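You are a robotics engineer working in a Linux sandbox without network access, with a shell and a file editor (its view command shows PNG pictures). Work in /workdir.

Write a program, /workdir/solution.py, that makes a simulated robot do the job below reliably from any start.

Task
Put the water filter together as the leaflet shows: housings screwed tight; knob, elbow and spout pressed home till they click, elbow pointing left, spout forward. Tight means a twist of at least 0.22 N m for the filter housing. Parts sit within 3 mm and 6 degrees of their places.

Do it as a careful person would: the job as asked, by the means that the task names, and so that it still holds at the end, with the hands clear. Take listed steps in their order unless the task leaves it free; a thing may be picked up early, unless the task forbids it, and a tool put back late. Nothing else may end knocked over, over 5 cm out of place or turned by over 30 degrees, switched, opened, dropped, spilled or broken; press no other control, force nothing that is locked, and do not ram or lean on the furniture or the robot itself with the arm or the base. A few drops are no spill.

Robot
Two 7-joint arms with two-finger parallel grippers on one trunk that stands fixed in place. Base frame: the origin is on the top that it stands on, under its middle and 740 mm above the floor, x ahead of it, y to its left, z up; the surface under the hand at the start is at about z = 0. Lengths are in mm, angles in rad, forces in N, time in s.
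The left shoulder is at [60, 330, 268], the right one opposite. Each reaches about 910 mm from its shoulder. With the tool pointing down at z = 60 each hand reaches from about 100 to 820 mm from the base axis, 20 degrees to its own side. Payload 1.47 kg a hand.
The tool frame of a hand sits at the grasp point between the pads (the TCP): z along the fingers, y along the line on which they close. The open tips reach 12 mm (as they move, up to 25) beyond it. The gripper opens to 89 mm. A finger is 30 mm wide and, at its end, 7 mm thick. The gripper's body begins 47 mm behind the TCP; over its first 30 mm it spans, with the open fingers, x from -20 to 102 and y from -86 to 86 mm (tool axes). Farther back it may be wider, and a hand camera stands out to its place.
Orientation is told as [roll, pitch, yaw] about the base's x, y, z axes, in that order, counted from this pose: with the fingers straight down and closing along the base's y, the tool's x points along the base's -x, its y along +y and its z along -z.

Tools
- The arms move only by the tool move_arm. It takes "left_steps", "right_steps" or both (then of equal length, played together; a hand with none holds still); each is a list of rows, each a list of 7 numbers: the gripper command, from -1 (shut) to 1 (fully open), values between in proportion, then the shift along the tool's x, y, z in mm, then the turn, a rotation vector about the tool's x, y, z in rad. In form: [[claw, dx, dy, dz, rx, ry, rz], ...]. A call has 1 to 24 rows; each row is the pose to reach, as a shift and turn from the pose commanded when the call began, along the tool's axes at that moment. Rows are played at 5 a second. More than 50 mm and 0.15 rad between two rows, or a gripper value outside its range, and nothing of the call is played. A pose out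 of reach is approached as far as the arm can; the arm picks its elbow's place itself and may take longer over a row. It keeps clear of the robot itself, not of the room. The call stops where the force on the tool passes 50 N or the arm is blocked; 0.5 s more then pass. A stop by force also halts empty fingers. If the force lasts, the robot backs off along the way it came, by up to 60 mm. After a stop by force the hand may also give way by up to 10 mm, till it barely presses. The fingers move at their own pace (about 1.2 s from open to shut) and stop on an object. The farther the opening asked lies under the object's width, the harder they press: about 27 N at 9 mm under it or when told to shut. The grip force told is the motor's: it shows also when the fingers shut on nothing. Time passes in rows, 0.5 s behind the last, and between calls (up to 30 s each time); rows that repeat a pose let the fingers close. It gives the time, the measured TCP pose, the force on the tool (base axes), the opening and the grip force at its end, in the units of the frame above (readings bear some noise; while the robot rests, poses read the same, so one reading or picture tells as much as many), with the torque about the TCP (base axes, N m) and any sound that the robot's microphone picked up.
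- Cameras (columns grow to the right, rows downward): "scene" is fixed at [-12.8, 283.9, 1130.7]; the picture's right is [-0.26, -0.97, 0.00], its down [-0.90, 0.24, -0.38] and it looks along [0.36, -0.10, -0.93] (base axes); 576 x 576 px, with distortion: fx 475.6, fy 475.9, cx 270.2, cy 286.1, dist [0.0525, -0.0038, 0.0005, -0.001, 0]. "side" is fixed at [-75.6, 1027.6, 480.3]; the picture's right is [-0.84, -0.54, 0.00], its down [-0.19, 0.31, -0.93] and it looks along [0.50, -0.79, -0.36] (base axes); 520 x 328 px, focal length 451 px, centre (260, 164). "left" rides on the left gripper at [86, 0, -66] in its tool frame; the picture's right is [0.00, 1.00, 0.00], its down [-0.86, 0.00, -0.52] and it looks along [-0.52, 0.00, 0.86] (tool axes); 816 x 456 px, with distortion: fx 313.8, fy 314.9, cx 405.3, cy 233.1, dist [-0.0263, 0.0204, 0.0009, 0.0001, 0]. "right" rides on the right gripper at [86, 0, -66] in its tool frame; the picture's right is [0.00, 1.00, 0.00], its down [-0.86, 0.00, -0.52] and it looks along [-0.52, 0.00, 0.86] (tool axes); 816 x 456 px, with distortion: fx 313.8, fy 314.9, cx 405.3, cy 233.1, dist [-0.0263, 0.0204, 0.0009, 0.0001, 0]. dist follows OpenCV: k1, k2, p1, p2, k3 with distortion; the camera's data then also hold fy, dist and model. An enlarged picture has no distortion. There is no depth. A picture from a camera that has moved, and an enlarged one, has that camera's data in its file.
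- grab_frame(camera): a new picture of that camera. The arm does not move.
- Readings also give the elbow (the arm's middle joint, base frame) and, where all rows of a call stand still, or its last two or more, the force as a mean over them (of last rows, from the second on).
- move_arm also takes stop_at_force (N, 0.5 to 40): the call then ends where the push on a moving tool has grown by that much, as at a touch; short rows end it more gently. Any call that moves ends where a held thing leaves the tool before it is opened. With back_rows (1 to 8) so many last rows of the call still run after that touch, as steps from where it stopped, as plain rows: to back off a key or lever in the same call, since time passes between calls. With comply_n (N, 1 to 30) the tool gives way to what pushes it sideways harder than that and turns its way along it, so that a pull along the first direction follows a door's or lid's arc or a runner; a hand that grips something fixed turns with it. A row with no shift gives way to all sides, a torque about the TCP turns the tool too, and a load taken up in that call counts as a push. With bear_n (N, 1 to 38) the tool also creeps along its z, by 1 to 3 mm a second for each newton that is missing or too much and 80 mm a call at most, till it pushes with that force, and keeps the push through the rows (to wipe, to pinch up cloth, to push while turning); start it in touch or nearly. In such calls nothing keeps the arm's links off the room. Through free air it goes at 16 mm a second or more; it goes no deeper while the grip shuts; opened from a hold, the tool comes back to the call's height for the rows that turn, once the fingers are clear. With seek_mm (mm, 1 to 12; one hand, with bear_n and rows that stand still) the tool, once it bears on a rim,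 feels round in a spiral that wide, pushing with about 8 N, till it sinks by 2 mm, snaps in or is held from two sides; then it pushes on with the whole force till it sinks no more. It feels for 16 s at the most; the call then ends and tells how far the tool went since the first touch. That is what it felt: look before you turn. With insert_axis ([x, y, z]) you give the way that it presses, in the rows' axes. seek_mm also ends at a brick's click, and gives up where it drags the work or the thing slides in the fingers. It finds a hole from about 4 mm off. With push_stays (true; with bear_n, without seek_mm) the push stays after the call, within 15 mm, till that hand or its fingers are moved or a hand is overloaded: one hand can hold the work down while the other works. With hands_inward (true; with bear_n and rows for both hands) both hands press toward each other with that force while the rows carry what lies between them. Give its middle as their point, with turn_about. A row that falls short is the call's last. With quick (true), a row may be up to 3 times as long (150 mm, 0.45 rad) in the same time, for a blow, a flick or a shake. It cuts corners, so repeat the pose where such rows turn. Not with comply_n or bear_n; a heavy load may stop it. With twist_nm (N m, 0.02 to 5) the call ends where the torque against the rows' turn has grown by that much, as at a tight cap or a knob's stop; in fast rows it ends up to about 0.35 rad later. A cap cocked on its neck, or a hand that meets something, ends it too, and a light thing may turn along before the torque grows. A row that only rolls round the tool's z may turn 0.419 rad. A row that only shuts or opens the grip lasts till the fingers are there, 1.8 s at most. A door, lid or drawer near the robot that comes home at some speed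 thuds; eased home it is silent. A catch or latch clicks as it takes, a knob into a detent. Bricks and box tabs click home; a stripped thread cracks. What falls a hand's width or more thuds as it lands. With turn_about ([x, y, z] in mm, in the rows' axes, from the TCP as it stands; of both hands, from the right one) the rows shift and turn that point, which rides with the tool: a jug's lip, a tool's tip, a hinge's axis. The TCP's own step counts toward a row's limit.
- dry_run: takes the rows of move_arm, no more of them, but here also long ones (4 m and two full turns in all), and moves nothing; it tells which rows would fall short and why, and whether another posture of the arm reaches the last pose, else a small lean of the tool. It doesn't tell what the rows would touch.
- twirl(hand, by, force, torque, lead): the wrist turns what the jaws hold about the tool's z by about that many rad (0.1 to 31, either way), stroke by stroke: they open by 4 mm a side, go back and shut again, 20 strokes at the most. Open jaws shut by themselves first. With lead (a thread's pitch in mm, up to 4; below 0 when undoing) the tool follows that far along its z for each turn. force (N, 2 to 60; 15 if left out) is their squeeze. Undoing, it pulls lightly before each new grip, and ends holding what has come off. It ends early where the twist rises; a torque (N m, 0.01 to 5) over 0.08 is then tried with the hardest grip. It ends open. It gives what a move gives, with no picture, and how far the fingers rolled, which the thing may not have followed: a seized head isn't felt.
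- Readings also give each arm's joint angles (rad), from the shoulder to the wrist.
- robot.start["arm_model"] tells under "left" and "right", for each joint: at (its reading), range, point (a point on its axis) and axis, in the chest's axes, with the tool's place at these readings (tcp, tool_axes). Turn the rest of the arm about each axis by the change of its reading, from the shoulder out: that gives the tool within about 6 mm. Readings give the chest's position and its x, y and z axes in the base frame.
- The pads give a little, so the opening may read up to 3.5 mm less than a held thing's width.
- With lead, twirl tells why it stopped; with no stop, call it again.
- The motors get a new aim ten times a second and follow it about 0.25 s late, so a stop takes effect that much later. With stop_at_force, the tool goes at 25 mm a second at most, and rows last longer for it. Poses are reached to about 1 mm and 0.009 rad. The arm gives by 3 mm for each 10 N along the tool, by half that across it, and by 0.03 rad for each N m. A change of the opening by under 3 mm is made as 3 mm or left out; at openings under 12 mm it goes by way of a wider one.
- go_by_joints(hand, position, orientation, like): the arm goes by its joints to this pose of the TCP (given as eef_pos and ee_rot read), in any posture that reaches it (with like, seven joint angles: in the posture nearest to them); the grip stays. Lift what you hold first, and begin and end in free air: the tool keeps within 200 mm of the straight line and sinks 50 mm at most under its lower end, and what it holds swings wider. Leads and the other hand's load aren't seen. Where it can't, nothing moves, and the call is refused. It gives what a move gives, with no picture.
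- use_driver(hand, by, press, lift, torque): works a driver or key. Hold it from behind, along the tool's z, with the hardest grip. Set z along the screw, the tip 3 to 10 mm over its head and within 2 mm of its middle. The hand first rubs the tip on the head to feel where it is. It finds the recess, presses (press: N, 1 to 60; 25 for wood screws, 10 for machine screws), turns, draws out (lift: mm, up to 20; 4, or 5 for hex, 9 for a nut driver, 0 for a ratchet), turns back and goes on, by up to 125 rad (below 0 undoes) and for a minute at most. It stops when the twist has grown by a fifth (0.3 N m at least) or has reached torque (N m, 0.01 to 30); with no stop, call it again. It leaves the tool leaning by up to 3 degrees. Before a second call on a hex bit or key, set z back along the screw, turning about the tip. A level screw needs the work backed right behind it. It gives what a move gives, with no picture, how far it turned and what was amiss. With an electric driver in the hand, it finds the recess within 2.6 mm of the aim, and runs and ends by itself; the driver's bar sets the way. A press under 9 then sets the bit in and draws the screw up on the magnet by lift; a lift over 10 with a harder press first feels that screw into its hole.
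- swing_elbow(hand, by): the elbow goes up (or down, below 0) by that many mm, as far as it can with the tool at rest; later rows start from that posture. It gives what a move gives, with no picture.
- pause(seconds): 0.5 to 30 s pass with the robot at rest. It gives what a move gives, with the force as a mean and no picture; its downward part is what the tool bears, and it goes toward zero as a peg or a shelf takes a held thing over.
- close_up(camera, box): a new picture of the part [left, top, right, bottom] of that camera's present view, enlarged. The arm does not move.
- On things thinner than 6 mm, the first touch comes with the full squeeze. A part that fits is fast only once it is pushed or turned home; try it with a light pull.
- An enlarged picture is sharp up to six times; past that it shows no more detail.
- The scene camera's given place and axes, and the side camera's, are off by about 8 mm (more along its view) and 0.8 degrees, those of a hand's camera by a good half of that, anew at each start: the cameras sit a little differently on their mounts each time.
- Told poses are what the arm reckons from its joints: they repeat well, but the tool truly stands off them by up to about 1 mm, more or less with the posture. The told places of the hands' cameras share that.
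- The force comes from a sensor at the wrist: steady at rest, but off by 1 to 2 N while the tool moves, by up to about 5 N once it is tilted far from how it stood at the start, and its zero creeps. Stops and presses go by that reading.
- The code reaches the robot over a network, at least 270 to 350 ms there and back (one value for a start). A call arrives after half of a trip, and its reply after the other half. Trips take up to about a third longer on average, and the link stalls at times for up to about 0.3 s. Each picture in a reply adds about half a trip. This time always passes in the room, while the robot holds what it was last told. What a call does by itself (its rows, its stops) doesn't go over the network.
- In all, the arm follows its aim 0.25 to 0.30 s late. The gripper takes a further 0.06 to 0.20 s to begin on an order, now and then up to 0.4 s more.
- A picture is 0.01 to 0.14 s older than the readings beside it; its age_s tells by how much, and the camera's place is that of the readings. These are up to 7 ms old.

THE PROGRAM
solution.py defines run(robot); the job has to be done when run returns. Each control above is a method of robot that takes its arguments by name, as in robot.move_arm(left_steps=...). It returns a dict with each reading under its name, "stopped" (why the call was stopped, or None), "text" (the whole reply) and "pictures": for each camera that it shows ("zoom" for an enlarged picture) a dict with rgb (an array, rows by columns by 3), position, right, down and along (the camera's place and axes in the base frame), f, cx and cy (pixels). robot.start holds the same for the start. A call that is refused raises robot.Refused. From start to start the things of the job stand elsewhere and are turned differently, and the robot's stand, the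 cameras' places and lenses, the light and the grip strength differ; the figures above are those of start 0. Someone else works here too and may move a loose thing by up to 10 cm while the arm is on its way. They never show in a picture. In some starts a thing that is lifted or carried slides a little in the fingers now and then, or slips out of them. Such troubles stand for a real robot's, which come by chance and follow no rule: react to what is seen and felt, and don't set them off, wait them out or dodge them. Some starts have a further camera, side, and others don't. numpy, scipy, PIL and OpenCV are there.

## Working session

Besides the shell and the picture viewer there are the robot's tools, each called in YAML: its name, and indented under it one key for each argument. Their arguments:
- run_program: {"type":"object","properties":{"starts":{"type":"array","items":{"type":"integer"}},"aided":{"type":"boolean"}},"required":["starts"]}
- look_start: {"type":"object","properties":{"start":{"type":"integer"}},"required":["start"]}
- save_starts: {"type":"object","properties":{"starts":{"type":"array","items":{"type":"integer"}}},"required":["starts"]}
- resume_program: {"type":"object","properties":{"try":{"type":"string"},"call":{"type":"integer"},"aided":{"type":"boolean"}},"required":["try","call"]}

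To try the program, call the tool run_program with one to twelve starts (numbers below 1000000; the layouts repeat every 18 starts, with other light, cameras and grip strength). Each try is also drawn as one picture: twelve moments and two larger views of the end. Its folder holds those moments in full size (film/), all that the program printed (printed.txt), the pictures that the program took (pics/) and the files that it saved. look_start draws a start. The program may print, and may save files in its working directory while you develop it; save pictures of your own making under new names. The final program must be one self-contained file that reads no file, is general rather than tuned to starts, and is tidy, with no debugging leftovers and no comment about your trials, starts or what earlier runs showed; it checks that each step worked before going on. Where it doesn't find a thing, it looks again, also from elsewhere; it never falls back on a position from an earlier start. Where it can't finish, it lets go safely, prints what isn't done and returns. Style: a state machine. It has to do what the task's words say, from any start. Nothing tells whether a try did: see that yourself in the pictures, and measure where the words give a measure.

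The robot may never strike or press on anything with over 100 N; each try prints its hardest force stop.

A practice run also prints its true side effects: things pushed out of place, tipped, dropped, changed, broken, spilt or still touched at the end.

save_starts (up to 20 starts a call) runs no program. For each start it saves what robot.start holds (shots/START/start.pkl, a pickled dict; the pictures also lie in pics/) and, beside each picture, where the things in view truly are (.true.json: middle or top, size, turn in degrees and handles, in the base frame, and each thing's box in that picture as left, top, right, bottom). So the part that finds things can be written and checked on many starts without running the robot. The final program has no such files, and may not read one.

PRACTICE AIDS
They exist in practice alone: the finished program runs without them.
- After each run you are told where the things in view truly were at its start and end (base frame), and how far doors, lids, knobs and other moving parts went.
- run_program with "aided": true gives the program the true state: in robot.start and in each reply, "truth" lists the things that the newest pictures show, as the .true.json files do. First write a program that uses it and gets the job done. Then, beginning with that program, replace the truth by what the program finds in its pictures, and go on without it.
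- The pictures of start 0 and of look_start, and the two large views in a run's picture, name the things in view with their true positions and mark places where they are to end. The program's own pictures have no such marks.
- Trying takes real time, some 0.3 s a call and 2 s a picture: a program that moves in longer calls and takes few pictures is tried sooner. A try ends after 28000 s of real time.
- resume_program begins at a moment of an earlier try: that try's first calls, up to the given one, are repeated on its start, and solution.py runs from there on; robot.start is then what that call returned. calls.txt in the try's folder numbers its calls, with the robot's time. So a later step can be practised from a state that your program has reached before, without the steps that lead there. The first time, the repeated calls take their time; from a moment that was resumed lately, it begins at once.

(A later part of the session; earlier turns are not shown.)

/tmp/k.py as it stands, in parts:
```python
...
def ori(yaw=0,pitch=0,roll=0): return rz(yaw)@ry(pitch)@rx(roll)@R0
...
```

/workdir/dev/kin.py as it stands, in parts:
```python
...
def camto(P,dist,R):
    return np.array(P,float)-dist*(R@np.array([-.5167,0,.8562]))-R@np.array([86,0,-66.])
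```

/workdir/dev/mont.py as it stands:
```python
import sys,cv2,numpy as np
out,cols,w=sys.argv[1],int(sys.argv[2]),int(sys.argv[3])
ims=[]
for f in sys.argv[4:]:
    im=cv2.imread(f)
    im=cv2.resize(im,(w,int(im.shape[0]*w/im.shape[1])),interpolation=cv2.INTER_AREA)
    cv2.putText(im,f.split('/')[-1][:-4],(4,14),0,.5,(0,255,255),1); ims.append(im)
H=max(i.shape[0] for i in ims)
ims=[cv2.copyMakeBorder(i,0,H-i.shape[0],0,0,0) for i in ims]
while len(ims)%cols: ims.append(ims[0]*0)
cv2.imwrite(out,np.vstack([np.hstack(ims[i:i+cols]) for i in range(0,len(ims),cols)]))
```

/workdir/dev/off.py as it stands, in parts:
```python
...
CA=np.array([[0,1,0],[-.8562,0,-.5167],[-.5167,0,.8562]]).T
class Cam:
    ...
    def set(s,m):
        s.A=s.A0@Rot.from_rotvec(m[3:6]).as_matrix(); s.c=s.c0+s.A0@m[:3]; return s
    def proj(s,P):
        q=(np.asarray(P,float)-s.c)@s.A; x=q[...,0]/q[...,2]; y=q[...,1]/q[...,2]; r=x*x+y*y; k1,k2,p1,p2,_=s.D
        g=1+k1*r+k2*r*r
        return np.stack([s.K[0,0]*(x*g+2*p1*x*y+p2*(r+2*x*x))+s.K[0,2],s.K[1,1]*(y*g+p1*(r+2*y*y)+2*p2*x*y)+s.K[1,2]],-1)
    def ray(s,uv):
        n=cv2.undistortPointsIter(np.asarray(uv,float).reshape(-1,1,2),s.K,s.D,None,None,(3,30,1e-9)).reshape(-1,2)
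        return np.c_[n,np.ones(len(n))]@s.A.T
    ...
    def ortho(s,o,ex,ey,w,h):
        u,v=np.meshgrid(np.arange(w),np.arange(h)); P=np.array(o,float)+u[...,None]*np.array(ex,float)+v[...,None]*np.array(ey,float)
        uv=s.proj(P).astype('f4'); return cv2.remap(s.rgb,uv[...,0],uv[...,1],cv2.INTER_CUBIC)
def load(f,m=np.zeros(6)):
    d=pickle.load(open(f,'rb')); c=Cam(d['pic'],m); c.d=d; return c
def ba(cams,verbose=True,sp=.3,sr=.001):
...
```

View /workdir/pics/a.png

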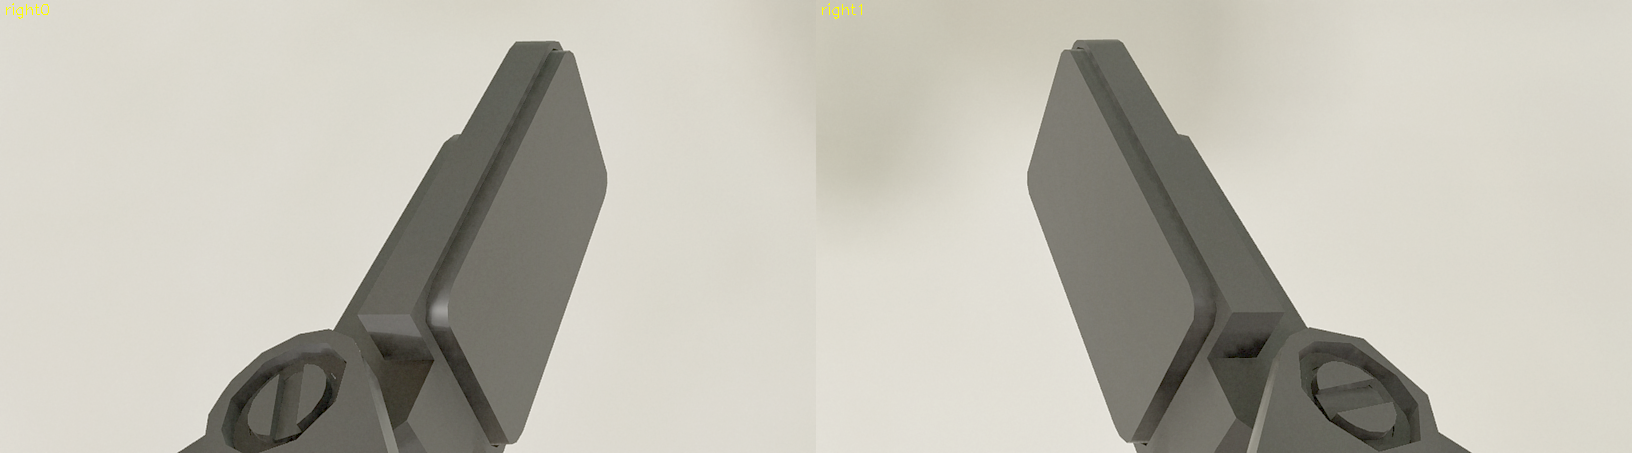

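```bash
cd /workdir/dev; python3 -c "
from off import *
R0=np.diag([-1.,1,-1])
for s in (0,1,2,3,4,5,9):
  d=pickle.load(open(f'../shots/{s}/start.pkl','rb'))
  for h in ('left','right'):
    c=Cam(d['pictures'][h]); R=Rot.from_euler('xyz',d[h+'_ee_rot']).as_matrix()@R0; p=np.array(d[h+'_eef_pos'])
    print(s,h,R.T@(c.c0-p),end=' ')
  print()
for f in sorted(glob.glob('../runs/005_start9/*.pkl'))[:6]+sorted(glob.glob('../runs/007_start9/right*.pkl'))+sorted(glob.glob('../runs/006_start9/fing*.pkl')):
    c=load(f)
    if c.d['pose'] is None: continue
    p,R=c.d['pose']; print(f[8:],R.T@(c.c0-p), p, Rot.from_matrix(R.T@c.A0@CA.T).as_rotvec()*1000)
"
```

```text
0 left [ 85.9    0.83 -67.1 ] 0 right [ 86.2   -0.27 -67.  ] 
1 left [ 87.2  -0.6 -67.2] 1 right [ 86.5    0.57 -67.  ] 
2 left [ 86.2  -0.8 -67.4] 2 right [ 86.5  -0.3 -66.3] 
3 left [ 86.5   1.1 -67.3] 3 right [ 85.9  -0.2 -67.1] 
4 left [ 86.8    0.56 -67.  ] 4 right [ 86.03   0.36 -66.93] 
5 left [ 86.8   -0.74 -66.9 ] 5 right [ 87.    0.3 -66.4] 
9 left [ 86.87  -0.57 -66.77] 9 right [ 86.5  -0.1 -66.7] 
005_start9/base_in.pkl [ 86.34   0.23 -67.73] [610.   23.8 174.4] [-0.7  -3.39 -0.83]
005_start9/base_mid.pkl [ 86.37   0.1  -66.77] [473.1 -23.1 177.4] [-0.27  0.83 -0.74]
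005_start9/base_out.pkl [ 86.17   0.63 -66.67] [335.8 -70.5 176. ] [ 1.98  1.17 -0.71]
005_start9/base_stem.pkl [ 86.97  -0.07 -66.37] [416.8  17.4 175.9] [ 0.17  1.   -2.61]
005_start9/elbow0.pkl [ 86.63   0.53 -66.47] [ 283.3 -325.1  297.9] [ 1.15 -2.03 -1.03]
005_start9/elbow1.pkl [ 86.53  -0.38 -67.13] [ 380.4 -101.   249.4] [-0.4   0.15 -3.18]
007_start9/rightcal00.pkl [ 87.05  -0.03 -66.49] [ 366.7 -143.4  379.5] [-0.17 -0.45 -0.1 ]
007_start9/rightcal01.pkl [ 86.63  -0.04 -66.61] [289.5 -95.8 266.6] [ 1.22 -1.24 -1.4 ]
007_start9/rightcal02.pkl [ 86.89  -0.09 -66.58] [ 330.  -169.1  249. ] [-0.34 -1.22  0.27]
007_start9/rightcal03.pkl [ 86.87   0.25 -66.75] [240.5  32.  353.4] [ 0.61 -0.5  -0.93]
007_start9/rightcal04.pkl [ 86.48  -0.24 -66.77] [ 378.2 -168.6  264.7] [-0.38  0.5  -1.01]
007_start9/rightcal05.pkl [ 86.53  -0.34 -66.56] [ 291.2 -130.2  399. ] [-0.2  -1.93 -1.41]
007_start9/rightcal06.pkl [ 86.27   0.08 -66.67] [ 424.6 -129.9  253.7] [0.32 0.57 0.48]
007_start9/rightcal07.pkl [ 86.49   0.13 -66.87] [ 433.1 -124.1  355.6] [-0.1  -0.7  -0.16]
007_start9/rightcal08.pkl [ 86.27   0.15 -66.7 ] [329.9 -91.  249.5] [-0.12 -0.43 -0.14]
007_start9/rightcal09.pkl [ 86.11  -0.28 -66.8 ] [ 254.3 -260.9  303.5] [ 0.4  -0.61 -1.22]
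007_start9/rightfing.pkl [ 86.29   0.23 -66.9 ] [520.2  -0.5 400.2] [-0.07 -0.72 -0.09]
007_start9/rightfz0.pkl [ 86.29   0.23 -66.9 ] [520.2  -0.5 400.2] [-0.07 -0.72 -0.09]
007_start9/rightfz1.pkl [ 86.29   0.23 -66.9 ] [520.2  -0.5 400.2] [-0.07 -0.72 -0.09]
006_start9/fing0.pkl [ 86.5   -0.34 -66.8 ] [400.  -49.9 299.9] [ 0.71 -0.14 -0.59]
006_start9/fing50.pkl [ 86.5   -0.24 -66.8 ] [399.9 -49.9 300. ] [ 0.65 -0.14 -0.7 ]
006_start9/fing89.pkl [ 86.5   -0.24 -66.8 ] [399.9 -49.9 300.1] [ 0.67  0.   -0.8 ]
```

```bash
cd /workdir/dev; cat lib0.py kin.py > /tmp/k.py; cat >> /tmp/k.py <<'E'
import sys; sys.path.insert(0,'/workdir/dev')
from off import *
for h,P,sg in (('right',[330,-130,20],-1),('left',[430,150,20],1)):
  for i,(yaw,pitch,roll,d) in enumerate([(-20,31,0,460),(-40,10,0,350),(-90,31,0,330),(-90,0,15,480),(-140,20,-15,350),(180,31,0,480),(180,0,0,350),(130,15,15,450),(90,31,0,330),(90,0,-15,420)]):
    R=ori(-sg*yaw,pitch,-sg*roll); p=camto(P,d,R)
    c=load(f'/workdir/runs/007_start9/{h}cal{i:02d}.pkl'); pr,Rr=c.d['pose']
    print(h,i,'read-cmd',R.T@(pr-p),Rot.from_matrix(R.T@Rr).as_rotvec()*1000,'cam-cmd',R.T@(c.c0-p),Rot.from_matrix(R.T@c.A0@CA.T).as_rotvec()*1000)
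E
python3 /tmp/k.py
```

```text
right 0 read-cmd [-0.02 -0.04 -0.42] [-4.    1.95  1.66] cam-cmd [ 86.9   -0.19 -67.08] [-4.17  1.49  1.56]
right 1 read-cmd [0.18 0.17 0.02] [-2.33  3.47  1.84] cam-cmd [ 86.58   0.13 -66.89] [-1.11  2.23  0.44]
right 2 read-cmd [-0.08 -0.    0.12] [ 1.92 -3.05 -1.54] cam-cmd [ 87.01  -0.1  -66.2 ] [ 1.58 -4.28 -1.27]
right 3 read-cmd [-0.02 -0.16 -0.23] [ 1.8  -1.98 -0.32] cam-cmd [ 86.98   0.18 -66.81] [ 2.41 -2.48 -1.25]
right 4 read-cmd [ 0.23  0.05 -0.11] [ 1.38 -4.77 -2.09] cam-cmd [ 87.02  -0.28 -66.47] [ 1.   -4.27 -3.1 ]
right 5 read-cmd [-0.07  0.2   0.13] [ 0.82 -3.05 -1.37] cam-cmd [ 86.66  -0.2  -66.17] [ 0.62 -4.98 -2.78]
right 6 read-cmd [-0.25 -0.1  -0.03] [ 2.99 -2.01 -5.59] cam-cmd [ 86.15  -0.3  -66.53] [ 3.31 -1.44 -5.11]
right 7 read-cmd [-0.01 -0.19  0.19] [ 0.12  4.36 -3.9 ] cam-cmd [ 86.19  -0.39 -67.06] [ 0.02  3.66 -4.06]
right 8 read-cmd [ 0.26  0.1  -0.26] [-2.87 -0.05 -1.89] cam-cmd [ 86.53  -0.1  -66.95] [-2.98 -0.48 -2.03]
right 9 read-cmd [-0.11 -0.25  0.17] [-1.8   1.62 -1.68] cam-cmd [ 85.89  -0.8  -66.77] [-1.4   1.01 -2.9 ]
left 0 read-cmd [ 0.02  1.06 -0.17] [-1.07  1.95  1.77] cam-cmd [ 87.21   0.96 -66.89] [-1.09  1.16  1.26]
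left 1 read-cmd [ 0.1  -0.29 -0.4 ] [3.63 3.47 2.09] cam-cmd [ 87.23   0.17 -67.59] [3.18 3.47 0.5 ]
left 2 read-cmd [-0.15 -0.3  -0.16] [ 0.5  -0.04  5.83] cam-cmd [ 87.1    0.8  -66.73] [-0.09  0.22  5.2 ]
left 3 read-cmd [ 0.28 -0.82  0.35] [ 0.2  -1.09 -4.06] cam-cmd [ 87.18  -0.9  -66.41] [-0.24 -0.98 -3.71]
left 4 read-cmd [ 0.2  -0.19  0.17] [ 1.64 -2.11 -0.11] cam-cmd [ 86.71   0.83 -66.44] [ 2.24 -1.62 -0.19]
left 5 read-cmd [ 0.47 -0.1  -0.01] [-4.18 -0.05 -1.37] cam-cmd [ 86.93   0.1  -66.82] [-3.31 -1.28 -2.46]
left 6 read-cmd [-0.35  0.8  -0.03] [-2.99  4.01 -3.59] cam-cmd [ 85.36   0.8  -67.13] [-3.21  2.78 -2.95]
left 7 read-cmd [-0.76 -0.13 -0.15] [-2.33 -3.15  2.91] cam-cmd [ 85.13  -0.43 -67.02] [-2.57 -3.34  1.85]
left 8 read-cmd [-0.97 -0.3  -0.54] [ 0.35 -0.05  2.75] cam-cmd [ 85.45  -0.6  -67.49] [0.7  0.02 2.52]
left 9 read-cmd [0.19 0.76 0.2 ] [-0.2   2.59  1.94] cam-cmd [ 85.79   0.41 -66.87] [0.34 2.32 1.35]
```

```bash
cd /workdir/dev; python3 -c "
from off import *
for h in ('right','left'):
  cams=[load(f) for f in sorted(glob.glob(f'../runs/007_start9/{h}cal*.pkl'))]
  for c in cams:
    p,R=c.d['pose']; c.c0=p+R@np.array([86.5,0,-66.8]); c.A0=Rot.from_matrix(R@CA).as_matrix(); c.set(np.zeros(6))
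  m=ba(cams); np.save(f'm9{h[0]}t.npy',m)
"
```

```text
8056 med px 0.08682735264856288 mount [-0.14  0.54 -6.44] [-5.03 -0.18  3.21] sd [0.13 0.13 0.88] [0.38 0.38 0.93]
[[ 0.83 -0.62  0.56  0.11 -0.12  0.82]
 [-0.09 -1.87 -0.12 -1.68 -0.73 -0.78]
 [ 0.48  2.41 -0.71  2.93 -0.82  0.94]
 [ 1.28  0.36 -0.2  -1.22  0.31 -0.11]
 [-0.63 -1.22 -0.09  0.59 -0.02 -1.15]
 [ 0.21  2.2  -0.77  0.41  0.7   0.75]
 [-0.34 -0.28  0.83  0.13 -0.28  0.57]
 [ 0.4  -0.84  0.52 -1.32  0.82  0.8 ]
 [-0.37  0.11 -0.14  1.37  0.01 -0.16]
 [-1.77 -0.25  0.13 -1.32  0.14 -1.66]]
1545 med px 0.20827398595912047 mount [-1.11  1.68 -0.52] [ -1.14 -12.48   0.86] sd [0.13 0.15 0.95] [0.44 0.4  1.17]
[[-2.85  0.62  1.2  -0.09  3.16  0.85]
 [-0.91 -0.45  1.38  0.81  0.4  -1.05]
 [ 1.46 -1.94  1.61 -0.89 -0.25 -0.24]
 [ 1.9  -1.41 -0.57  1.45  0.03 -1.12]
 [-0.81  1.23  1.41  0.36 -0.57 -0.99]
 [-1.91  2.28 -1.22  1.67  1.64  0.97]
 [-2.1   1.5   0.06 -1.01 -1.3  -0.15]
 [ 0.29  0.57 -0.49  0.41  0.7   1.06]
 [ 5.1  -2.96 -4.8  -2.69 -3.15 -0.17]
 [-0.16  0.57  1.41 -0.01 -0.66  0.84]]
```

```bash
cd /workdir/dev; python3 -c "
from off import *
m=np.load('m9l.npy'); m[2]=1
out=[]
def grid(im,x0,y0,s,step=10):
    im=(255*(im/255.)**.6).astype('u1').copy()
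    for k in range(-400,400,step):
        u=int(round((k-x0)*s)); v=int(round((k-y0)*s))
        if 0<=u<im.shape[1]: im[:,u]=im[:,u]*.7+np.array([255,0,0])*.3; cv2.putText(im,str(k),(u+1,10),0,.35,(200,0,0),1) if k%20==0 else 0
        if 0<=v<im.shape[0]: im[v]=im[v]*.7+np.array([255,0,0])*.3; cv2.putText(im,str(k),(0,v-1),0,.35,(200,0,0),1) if k%20==0 else 0
    return im
s=2.2
for f,ax in (('gr0',1),('gr1',0),('gr3',1)):
    c=load(f'../runs/006_start9/{f}.pkl',m)
    yaw={'gr0':-90,'gr1':180,'gr3':90}[f]
    R=Rot.from_euler('z',yaw,degrees=True).as_matrix()@np.diag([-1,1,-1.])
    p=np.array([400,-50,300.])
    im=c.ortho(p+R[:,ax]*-130+R[:,2]*-320,R[:,ax]/s,R[:,2]/s,int(260*s),int(360*s))
    out.append(grid(im,-130,-320,s))
cv2.imwrite('../pics/a.png',np.hstack(out)[:,:,::-1])
"
```

```text
(no output)
```

View /workdir/pics/a.png

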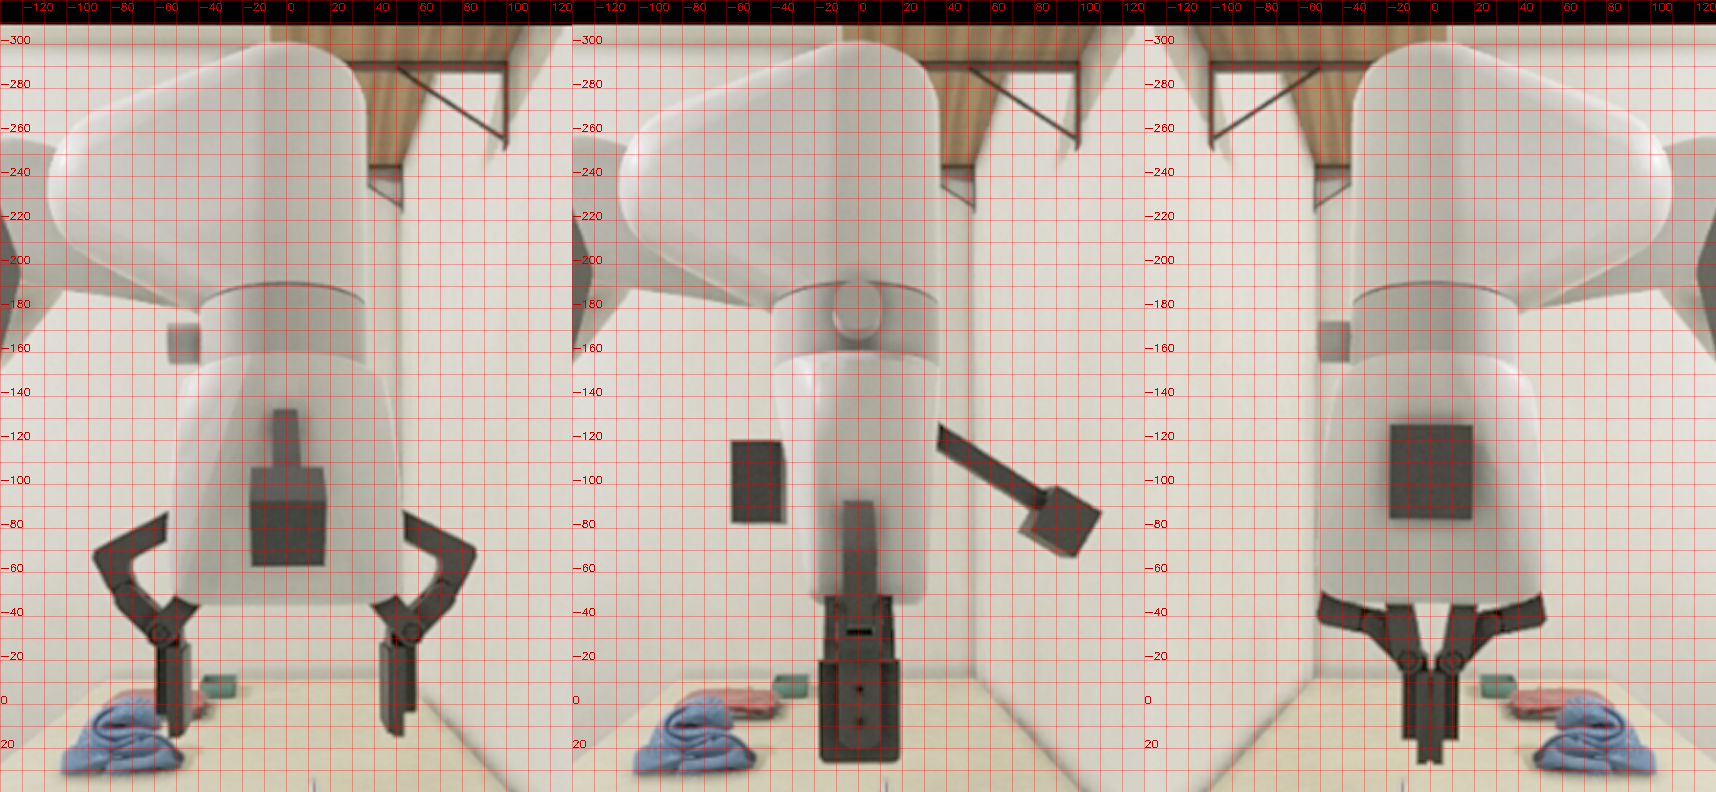

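```bash
cd /workdir/dev; cat > fing.py <<'E'
from off import *
from scipy.ndimage import map_coordinates
# outline segments picked in the enlarged pictures; edge points are found to a fraction of a pixel
def edgepts(c,a,b,R=5,n=24):
    g=cv2.GaussianBlur(c.rgb.astype('f4').mean(2),(0,0),1); a=np.array(a,float); b=np.array(b,float)
    t=(b-a)/np.linalg.norm(b-a); nn=np.array([-t[1],t[0]]); P=a+np.linspace(0,1,n)[:,None]*(b-a)
    o=np.arange(-R,R+.01,.25); Q=P[:,None]+o[None,:,None]*nn
    v=map_coordinates(g,[Q[...,1],Q[...,0]],order=3); d=np.abs(np.gradient(v,axis=1)); d=np.maximum(d-.5*d.max(1,keepdims=True),0)
    return P+((d*o).sum(1)/d.sum(1))[:,None]*nn
L={0:{'padfar':[(603,210),(522,425)],'padtip':[(578,65),(603,160)],'plate':[(508,52),(465,127)],'rib':[(438,152),(340,320)],'tip':[(520,41),(552,41)],'padnear':[(557,66),(454,282)]}}
L[1]={k:[(1635-816-u,v) for u,v in s] for k,s in L[0].items()}
def cam(h,k,m):
    c=load(f'../runs/007_start9/{h}fz{k}.pkl'); c.c0=np.array([86.5,0,-66.8]); c.A0=Rot.from_matrix(CA).as_matrix(); return c.set(m)
m=np.load('m9rt.npy'); print(m)
for k in (0,1):
    c=cam('right',k,m); print(c.K.ravel())
    for nm,(a,b) in L[k].items():
        U=edgepts(c,a,b,R=6 if nm!='padnear' else 4); d=c.ray(U); sg=2*k-1
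        if nm in('padfar','padtip','padnear'): P=c.c+d*((sg*44.4-c.c[1])/d[:,1])[:,None]
        else:
            x={'plate':16,'rib':8,'tip':14}[nm]; P=c.c+d*((x-c.c[0])/d[:,0])[:,None]
        print(k,nm,P[2],P[12],P[-3])
E
python3 fing.py
```

```text
[-0.14  0.54 -6.44 -0.01 -0.    0.  ]
[ 802.     0.   888.6    0.   802.  -118.8    0.     0.     1. ]
0 padfar [-17.14 -44.4    2.77] [-17.16 -44.4  -11.44] [-17.21 -44.4  -21.97]
0 padtip [  6.45 -44.4   10.85] [ -1.88 -44.4   10.82] [ -9.98 -44.4   10.83]
0 plate [ 16.   -50.     4.04] [ 16.   -49.98  -1.63] [ 16.   -49.98  -6.29]
0 rib [  8.   -56.9   -6.44] [  8.   -56.9  -16.38] [  8.   -56.91 -23.98]
0 tip [ 14.   -50.08   9.44] [ 14.   -48.2    9.46] [ 14.   -46.5    9.51]
0 padnear [ 12.57 -44.4    2.63] [ 12.51 -44.4  -11.85] [ 12.5  -44.4  -22.25]
[ 801.7    0.   -83.1    0.   801.7 -118.5    0.     0.     1. ]
1 padfar [-14.24  44.4    0.43] [-14.29  44.4  -13.28] [-14.33  44.4  -23.46]
1 padtip [ 8.61 44.4   8.4 ] [ 0.48 44.4   8.41] [-7.38 44.4   8.41]
1 plate [16.   51.17  3.67] [16.   51.18 -1.92] [16.   51.18 -6.52]
1 rib [ 8.   58.   -6.75] [  8.    58.06 -16.57] [  8.    58.06 -24.1 ]
1 tip [14.   51.45  9.37] [14.   49.55  9.35] [14.   47.83  9.32]
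1 padnear [14.67 44.4   0.29] [ 14.66  44.4  -13.68] [ 14.35  44.4  -23.58]
```

```bash
cd /workdir/dev; cat >> fing.py <<'E'
print('---- joint fit')
def segs(g):
    padx,padz,py,ry,tz,nx=g
    return {'padfar':([-padx,44.4,-23],[-padx,44.4,2]),'padtip':([-9,44.4,padz],[8,44.4,padz]),'plate':([16,py,-7],[16,py,4]),'rib':([8,ry,-25],[8,ry,-6]),'tip':([14,47,tz],[14,50,tz]),'padnear':([nx,44.4,-23],[nx,44.4,2])}
def measure(h,m,g):
    O=[]
    for k in (0,1):
        c=cam(h,k,m)
        for nm,(a,b) in segs(g).items():
            S=np.array([1,2*k-1,1]); U=edgepts(c,c.proj(a*S),c.proj(b*S),R=R_ if nm!='padnear' else 4); O.append((k,nm,U))
    return O
def resid(h,m,g,O,cs):
    r=[]
    for k,nm,U in O:
        c=cs[k].set(m); S=np.array([1,2*k-1,1]); a,b=[c.proj(p*S) for p in segs(g)[nm]]; t=(b-a)/np.linalg.norm(b-a)
        r.append((U-a)@np.array([-t[1],t[0]])*(.3 if nm=='padnear' else 1))
    return np.concatenate(r)
g=np.array([15.7,9.6,50.6,57.5,9.4,13.6]); M={'right':np.load('m9rt.npy')+np.array([-.7,0,0,0,0,0]),'left':np.load('m9lt.npy')+np.array([-.7,0,0,0,0,0])}; M0={h:np.load(f'm9{h[0]}t.npy') for h in M}
for R_ in (14,6,4):
    O={h:measure(h,M[h],g) for h in M}; cs={h:[cam(h,k,M[h]) for k in (0,1)] for h in M}
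    def f(x):
        return np.r_[resid('right',x[6:12],x[:6],O['right'],cs['right'])/.3,resid('left',x[12:],x[:6],O['left'],cs['left'])/.3,(x[6:12]-M0['right'])/[.5,.5,1.5,.001,.001,.002],(x[12:]-M0['left'])/[.7,.7,2,.002,.002,.002]]
    r=least_squares(f,np.r_[g,M['right'],M['left']],loss='soft_l1',x_scale='jac'); g=r.x[:6]; M={'right':r.x[6:12],'left':r.x[12:]}
    print(g,[M[h]*[1,1,1,1e3,1e3,1e3] for h in M],np.median(abs(r.fun))*.3)
print([M0[h]*[1,1,1,1e3,1e3,1e3] for h in M])
print(r.fun[:-12].reshape(-1,24).mean(1)*.3)
E
python3 fing.py | sed -n '/----/,$p'
```

```text
---- joint fit
[  2.34 -11.18  60.01  67.     3.3   27.01] [array([ -0.48,   0.14, -31.4 ,  -1.4 ,  -2.62,   3.35]), array([ -3.77,   1.29, -25.16,  -9.69,  -2.38, -14.63])] 0.4232885907272129/workdir/dev/fing.py:9: RuntimeWarning: invalid value encountered in divide
  return P+((d*o).sum(1)/d.sum(1))[:,None]*nn
Traceback (most recent call last):
  File "/workdir/dev/fing.py", line 45, in <module>
    r=least_squares(f,np.r_[g,M['right'],M['left']],loss='soft_l1',x_scale='jac'); g=r.x[:6]; M={'right':r.x[6:12],'left':r.x[12:]}
ValueError: Residuals are not finite in the initial point.
```

```bash
cd /workdir/dev; python3 - <<'E'
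s=open('fing.py').read()
s=s.replace("d=np.maximum(d-.5*d.max(1,keepdims=True),0)","d=np.maximum(d-.5*d.max(1,keepdims=True),0)*(abs(o-o[d.argmax(1)][:,None])<2.5)+1e-9")
s=s.replace("            S=np.array([1,2*k-1,1]); U=edgepts(","            if nm=='padnear' and R_>5: continue\n            S=np.array([1,2*k-1,1]); U=edgepts(")
s=s.replace("for R_ in (14,6,4):","for R_ in (20,12,6,4,4):")
s=s.replace("def f(x):\n        return np.r_[","def f(x):\n        return np.r_[(x[:6]-g)/5,")
s=s.replace("r.fun[:-12]","r.fun[6:-12]")
open('fing.py','w').write(s)
E
python3 fing.py | sed -n '/----/,$p'; python3 mont.py ../pics/a.png 2 500 /tmp/left0.png /tmp/left1.png
```

```text
---- joint fit
[-25.05 -55.76  78.95  86.38 -10.93  13.6 ] [array([ -0.02,   0.05, -83.77,   1.63,  -5.89,   4.02]), array([ -5.05,   0.16, -74.52, -15.84,  -3.33, -17.27])] 0.2453192380366855
[-23.02 -50.8   77.65  83.13  -8.72  13.6 ] [array([ -1.12,  -0.97, -78.59,   0.3 ,   1.28,   7.67]), array([ -4.97,   1.88, -70.21,  -2.24,  -2.01, -10.49])] 1.790033779445552
[-15.64 -38.58  72.26  77.83  -4.56  13.6 ] [array([ -2.15,   0.46, -64.51,   7.69,   7.54,   8.23]), array([ -6.95,   0.98, -55.53,  -7.64,   8.42, -16.16])] 1.276385277561382
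[-16.41 -41.87  72.71  78.39  -7.07  14.38] [array([ -2.17,  -0.5 , -67.16,  -4.59,   8.19,   9.09]), array([ -6.66,   1.41, -58.42, -11.8 ,   5.97, -17.09])] 1.10828861874224
[-14.45 -39.06  71.33  77.    -6.47  12.47] [array([ -1.92,  -0.24, -63.62,  -4.05,   7.02,   9.17]), array([ -6.05,   1.67, -55.  , -10.44,   1.2 , -20.88])] 0.9903612816985842
[array([-0.14,  0.54, -6.44, -5.03, -0.18,  3.21]), array([ -1.11,   1.68,  -0.52,  -1.14, -12.48,   0.86])]
[ 0.13  0.27  0.75 -0.34 -0.25  0.15 -0.51  0.59  1.08 -0.2  -0.68  0.01  0.39  0.44 -0.57  0.19  0.18 -0.01  0.79 -0.54 -0.6   0.26 -0.73  0.12]
```

View /workdir/pics/a.png

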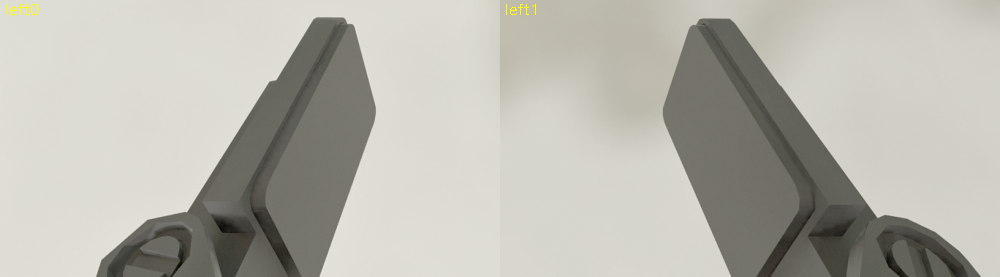

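```bash
cd /workdir/dev; python3 - <<'E'
s=open('fing.py').read()
s=s[:s.index("g=np.array([15.7")]
s+='''
g=np.array([15.7,9.6,50.6,57.5,9.4,13.6]); M0={h:np.load(f'm9{h[0]}t.npy') for h in ('right','left')}; M=dict(M0)
k_=816/500
LL={0:{'padfar':[(371,132),(324,260)],'padtip':[(355,33),(373,95)],'plate':[(309,26),(281,74)],'rib':[(265,90),(195,203)],'tip':[(319,17),(337,17)]},
    1:{'padfar':[(168,132),(220,255)],'padtip':[(188,35),(166,97)],'plate':[(240,28),(274,77)],'rib':[(286,94),(366,203)],'tip':[(204,18),(226,19)]}}
O={'right':[(k,nm,edgepts(cam('right',k,M['right']),a,b,R=5)) for k in (0,1) for nm,(a,b) in L[k].items()],
   'left':[(k,nm,edgepts(cam('left',k,M['left']),np.array(a)*k_,np.array(b)*k_,R=6)) for k in (0,1) for nm,(a,b) in LL[k].items()]}
cs={h:[cam(h,k,M[h]) for k in (0,1)] for h in M}
for w in (1,.01):
    def f(x):
        return np.r_[resid('right',x[6:12],x[:6],O['right'],cs['right'])/.5,resid('left',x[12:],x[:6],O['left'],cs['left'])/.5,w*(x[6:12]-M0['right'])/[.5,.5,1.5,.001,.001,.002],w*(x[12:]-M0['left'])/[.7,.7,2,.002,.002,.002],(x[0]-x[5]-.0)/.05*(w<1),(x[1]-11)/.05*(w<1)]
    r=least_squares(f,np.r_[g,M['right'],M['left']],x_scale='jac'); g=r.x[:6]; M={'right':r.x[6:12],'left':r.x[12:]}
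    print(g,[M[h]*[1,1,1,1e3,1e3,1e3] for h in M],np.median(abs(r.fun))*.5)
    print(r.fun[:-14].reshape(-1,24).mean(1)*.5)
print([M0[h]*[1,1,1,1e3,1e3,1e3] for h in M])
'''
open('fing.py','w').write(s)
E
python3 fing.py | sed -n '/----/,$p'
```

```text
---- joint fit
[15.07 10.02 50.99 57.9  10.53 14.21] [array([-0.71, -0.29, -6.35, -5.69, -0.85,  2.44]), array([-4.32,  3.99,  2.75,  4.07, -6.87, -0.53])] 0.11049153935011637
[ 0.21  0.14 -0.13 -0.19 -0.1   0.05  0.07 -0.05  0.1  -0.17  0.03  0.06 -0.11 -0.22  0.17  0.12  0.18  0.02 -0.03 -0.04  0.08  0.05]
[14.67 11.   51.28 58.19 11.96 14.65] [array([-0.71, -1.2 , -5.71, -6.13, -0.83,  2.44]), array([-4.62,  3.3 ,  3.35,  5.6 , -4.55, -1.08])] 0.10777826991129025
[ 0.13  0.12 -0.05 -0.2  -0.1   0.07  0.13 -0.06  0.04 -0.13  0.03  0.02 -0.16 -0.19  0.16  0.17  0.12 -0.14 -0.02  0.09  0.09 -0.  ]
[array([-0.14,  0.54, -6.44, -5.03, -0.18,  3.21]), array([ -1.11,   1.68,  -0.52,  -1.14, -12.48,   0.86])]
```

```bash
cd /workdir/dev; cat >> off.py <<'E'
MR=np.array([-0.71,-0.6,-6.1,-5.8e-3,-.85e-3,2.44e-3]); ML=np.array([-4.4,3.7,3.0,4.6e-3,-6e-3,-.7e-3])
def loadt(f,m):
    c=load(f); p,R=c.d['pose']; c.c0=p+R@np.array([86.5,0,-66.8]); c.A0=Rot.from_matrix(R@CA).as_matrix(); return c.set(m)
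def grid(im,x0,y0,s,step=10,lab=20,gam=1,fy=1):
    im=(255*(im/255.)**gam).astype('u1').copy()
    for k in range(-800,800,step):
        u=int(round((k-x0)*s)); v=int(round((k-y0)*s*fy))
        if 0<=u<im.shape[1]:
            im[:,u]=im[:,u]*.75+np.array([255,0,0])*.25
            if k%lab==0: cv2.putText(im,str(k),(u+1,10),0,.35,(200,0,0),1)
        if 0<=v<im.shape[0]:
            im[v]=im[v]*.75+np.array([255,0,0])*.25
            if k%lab==0: cv2.putText(im,str(k),(0,v-1),0,.35,(200,0,0),1)
    return im
E
python3 -c "
from off import *
s=4.5; out=[]
R=Rot.from_euler('z',-161,degrees=True).as_matrix(); p=np.array([501,-9,0.])
for f,m in (('rightcal06',MR),('leftcal02',ML)):
    c=loadt(f'../runs/007_start9/{f}.pkl',m); print(R.T@(c.c-p))
    out.append(grid(c.ortho(p+R@[-185,75,28],R[:,0]/s,-R[:,1]/s,int(370*s),int(150*s)),-185,75,s,fy=-1))
cv2.imwrite('../pics/a.png',np.vstack(out)[:,:,::-1])
"
```

```text
[ 25.89 117.89 325.23]
[  10.35 -175.15  348.03]
```

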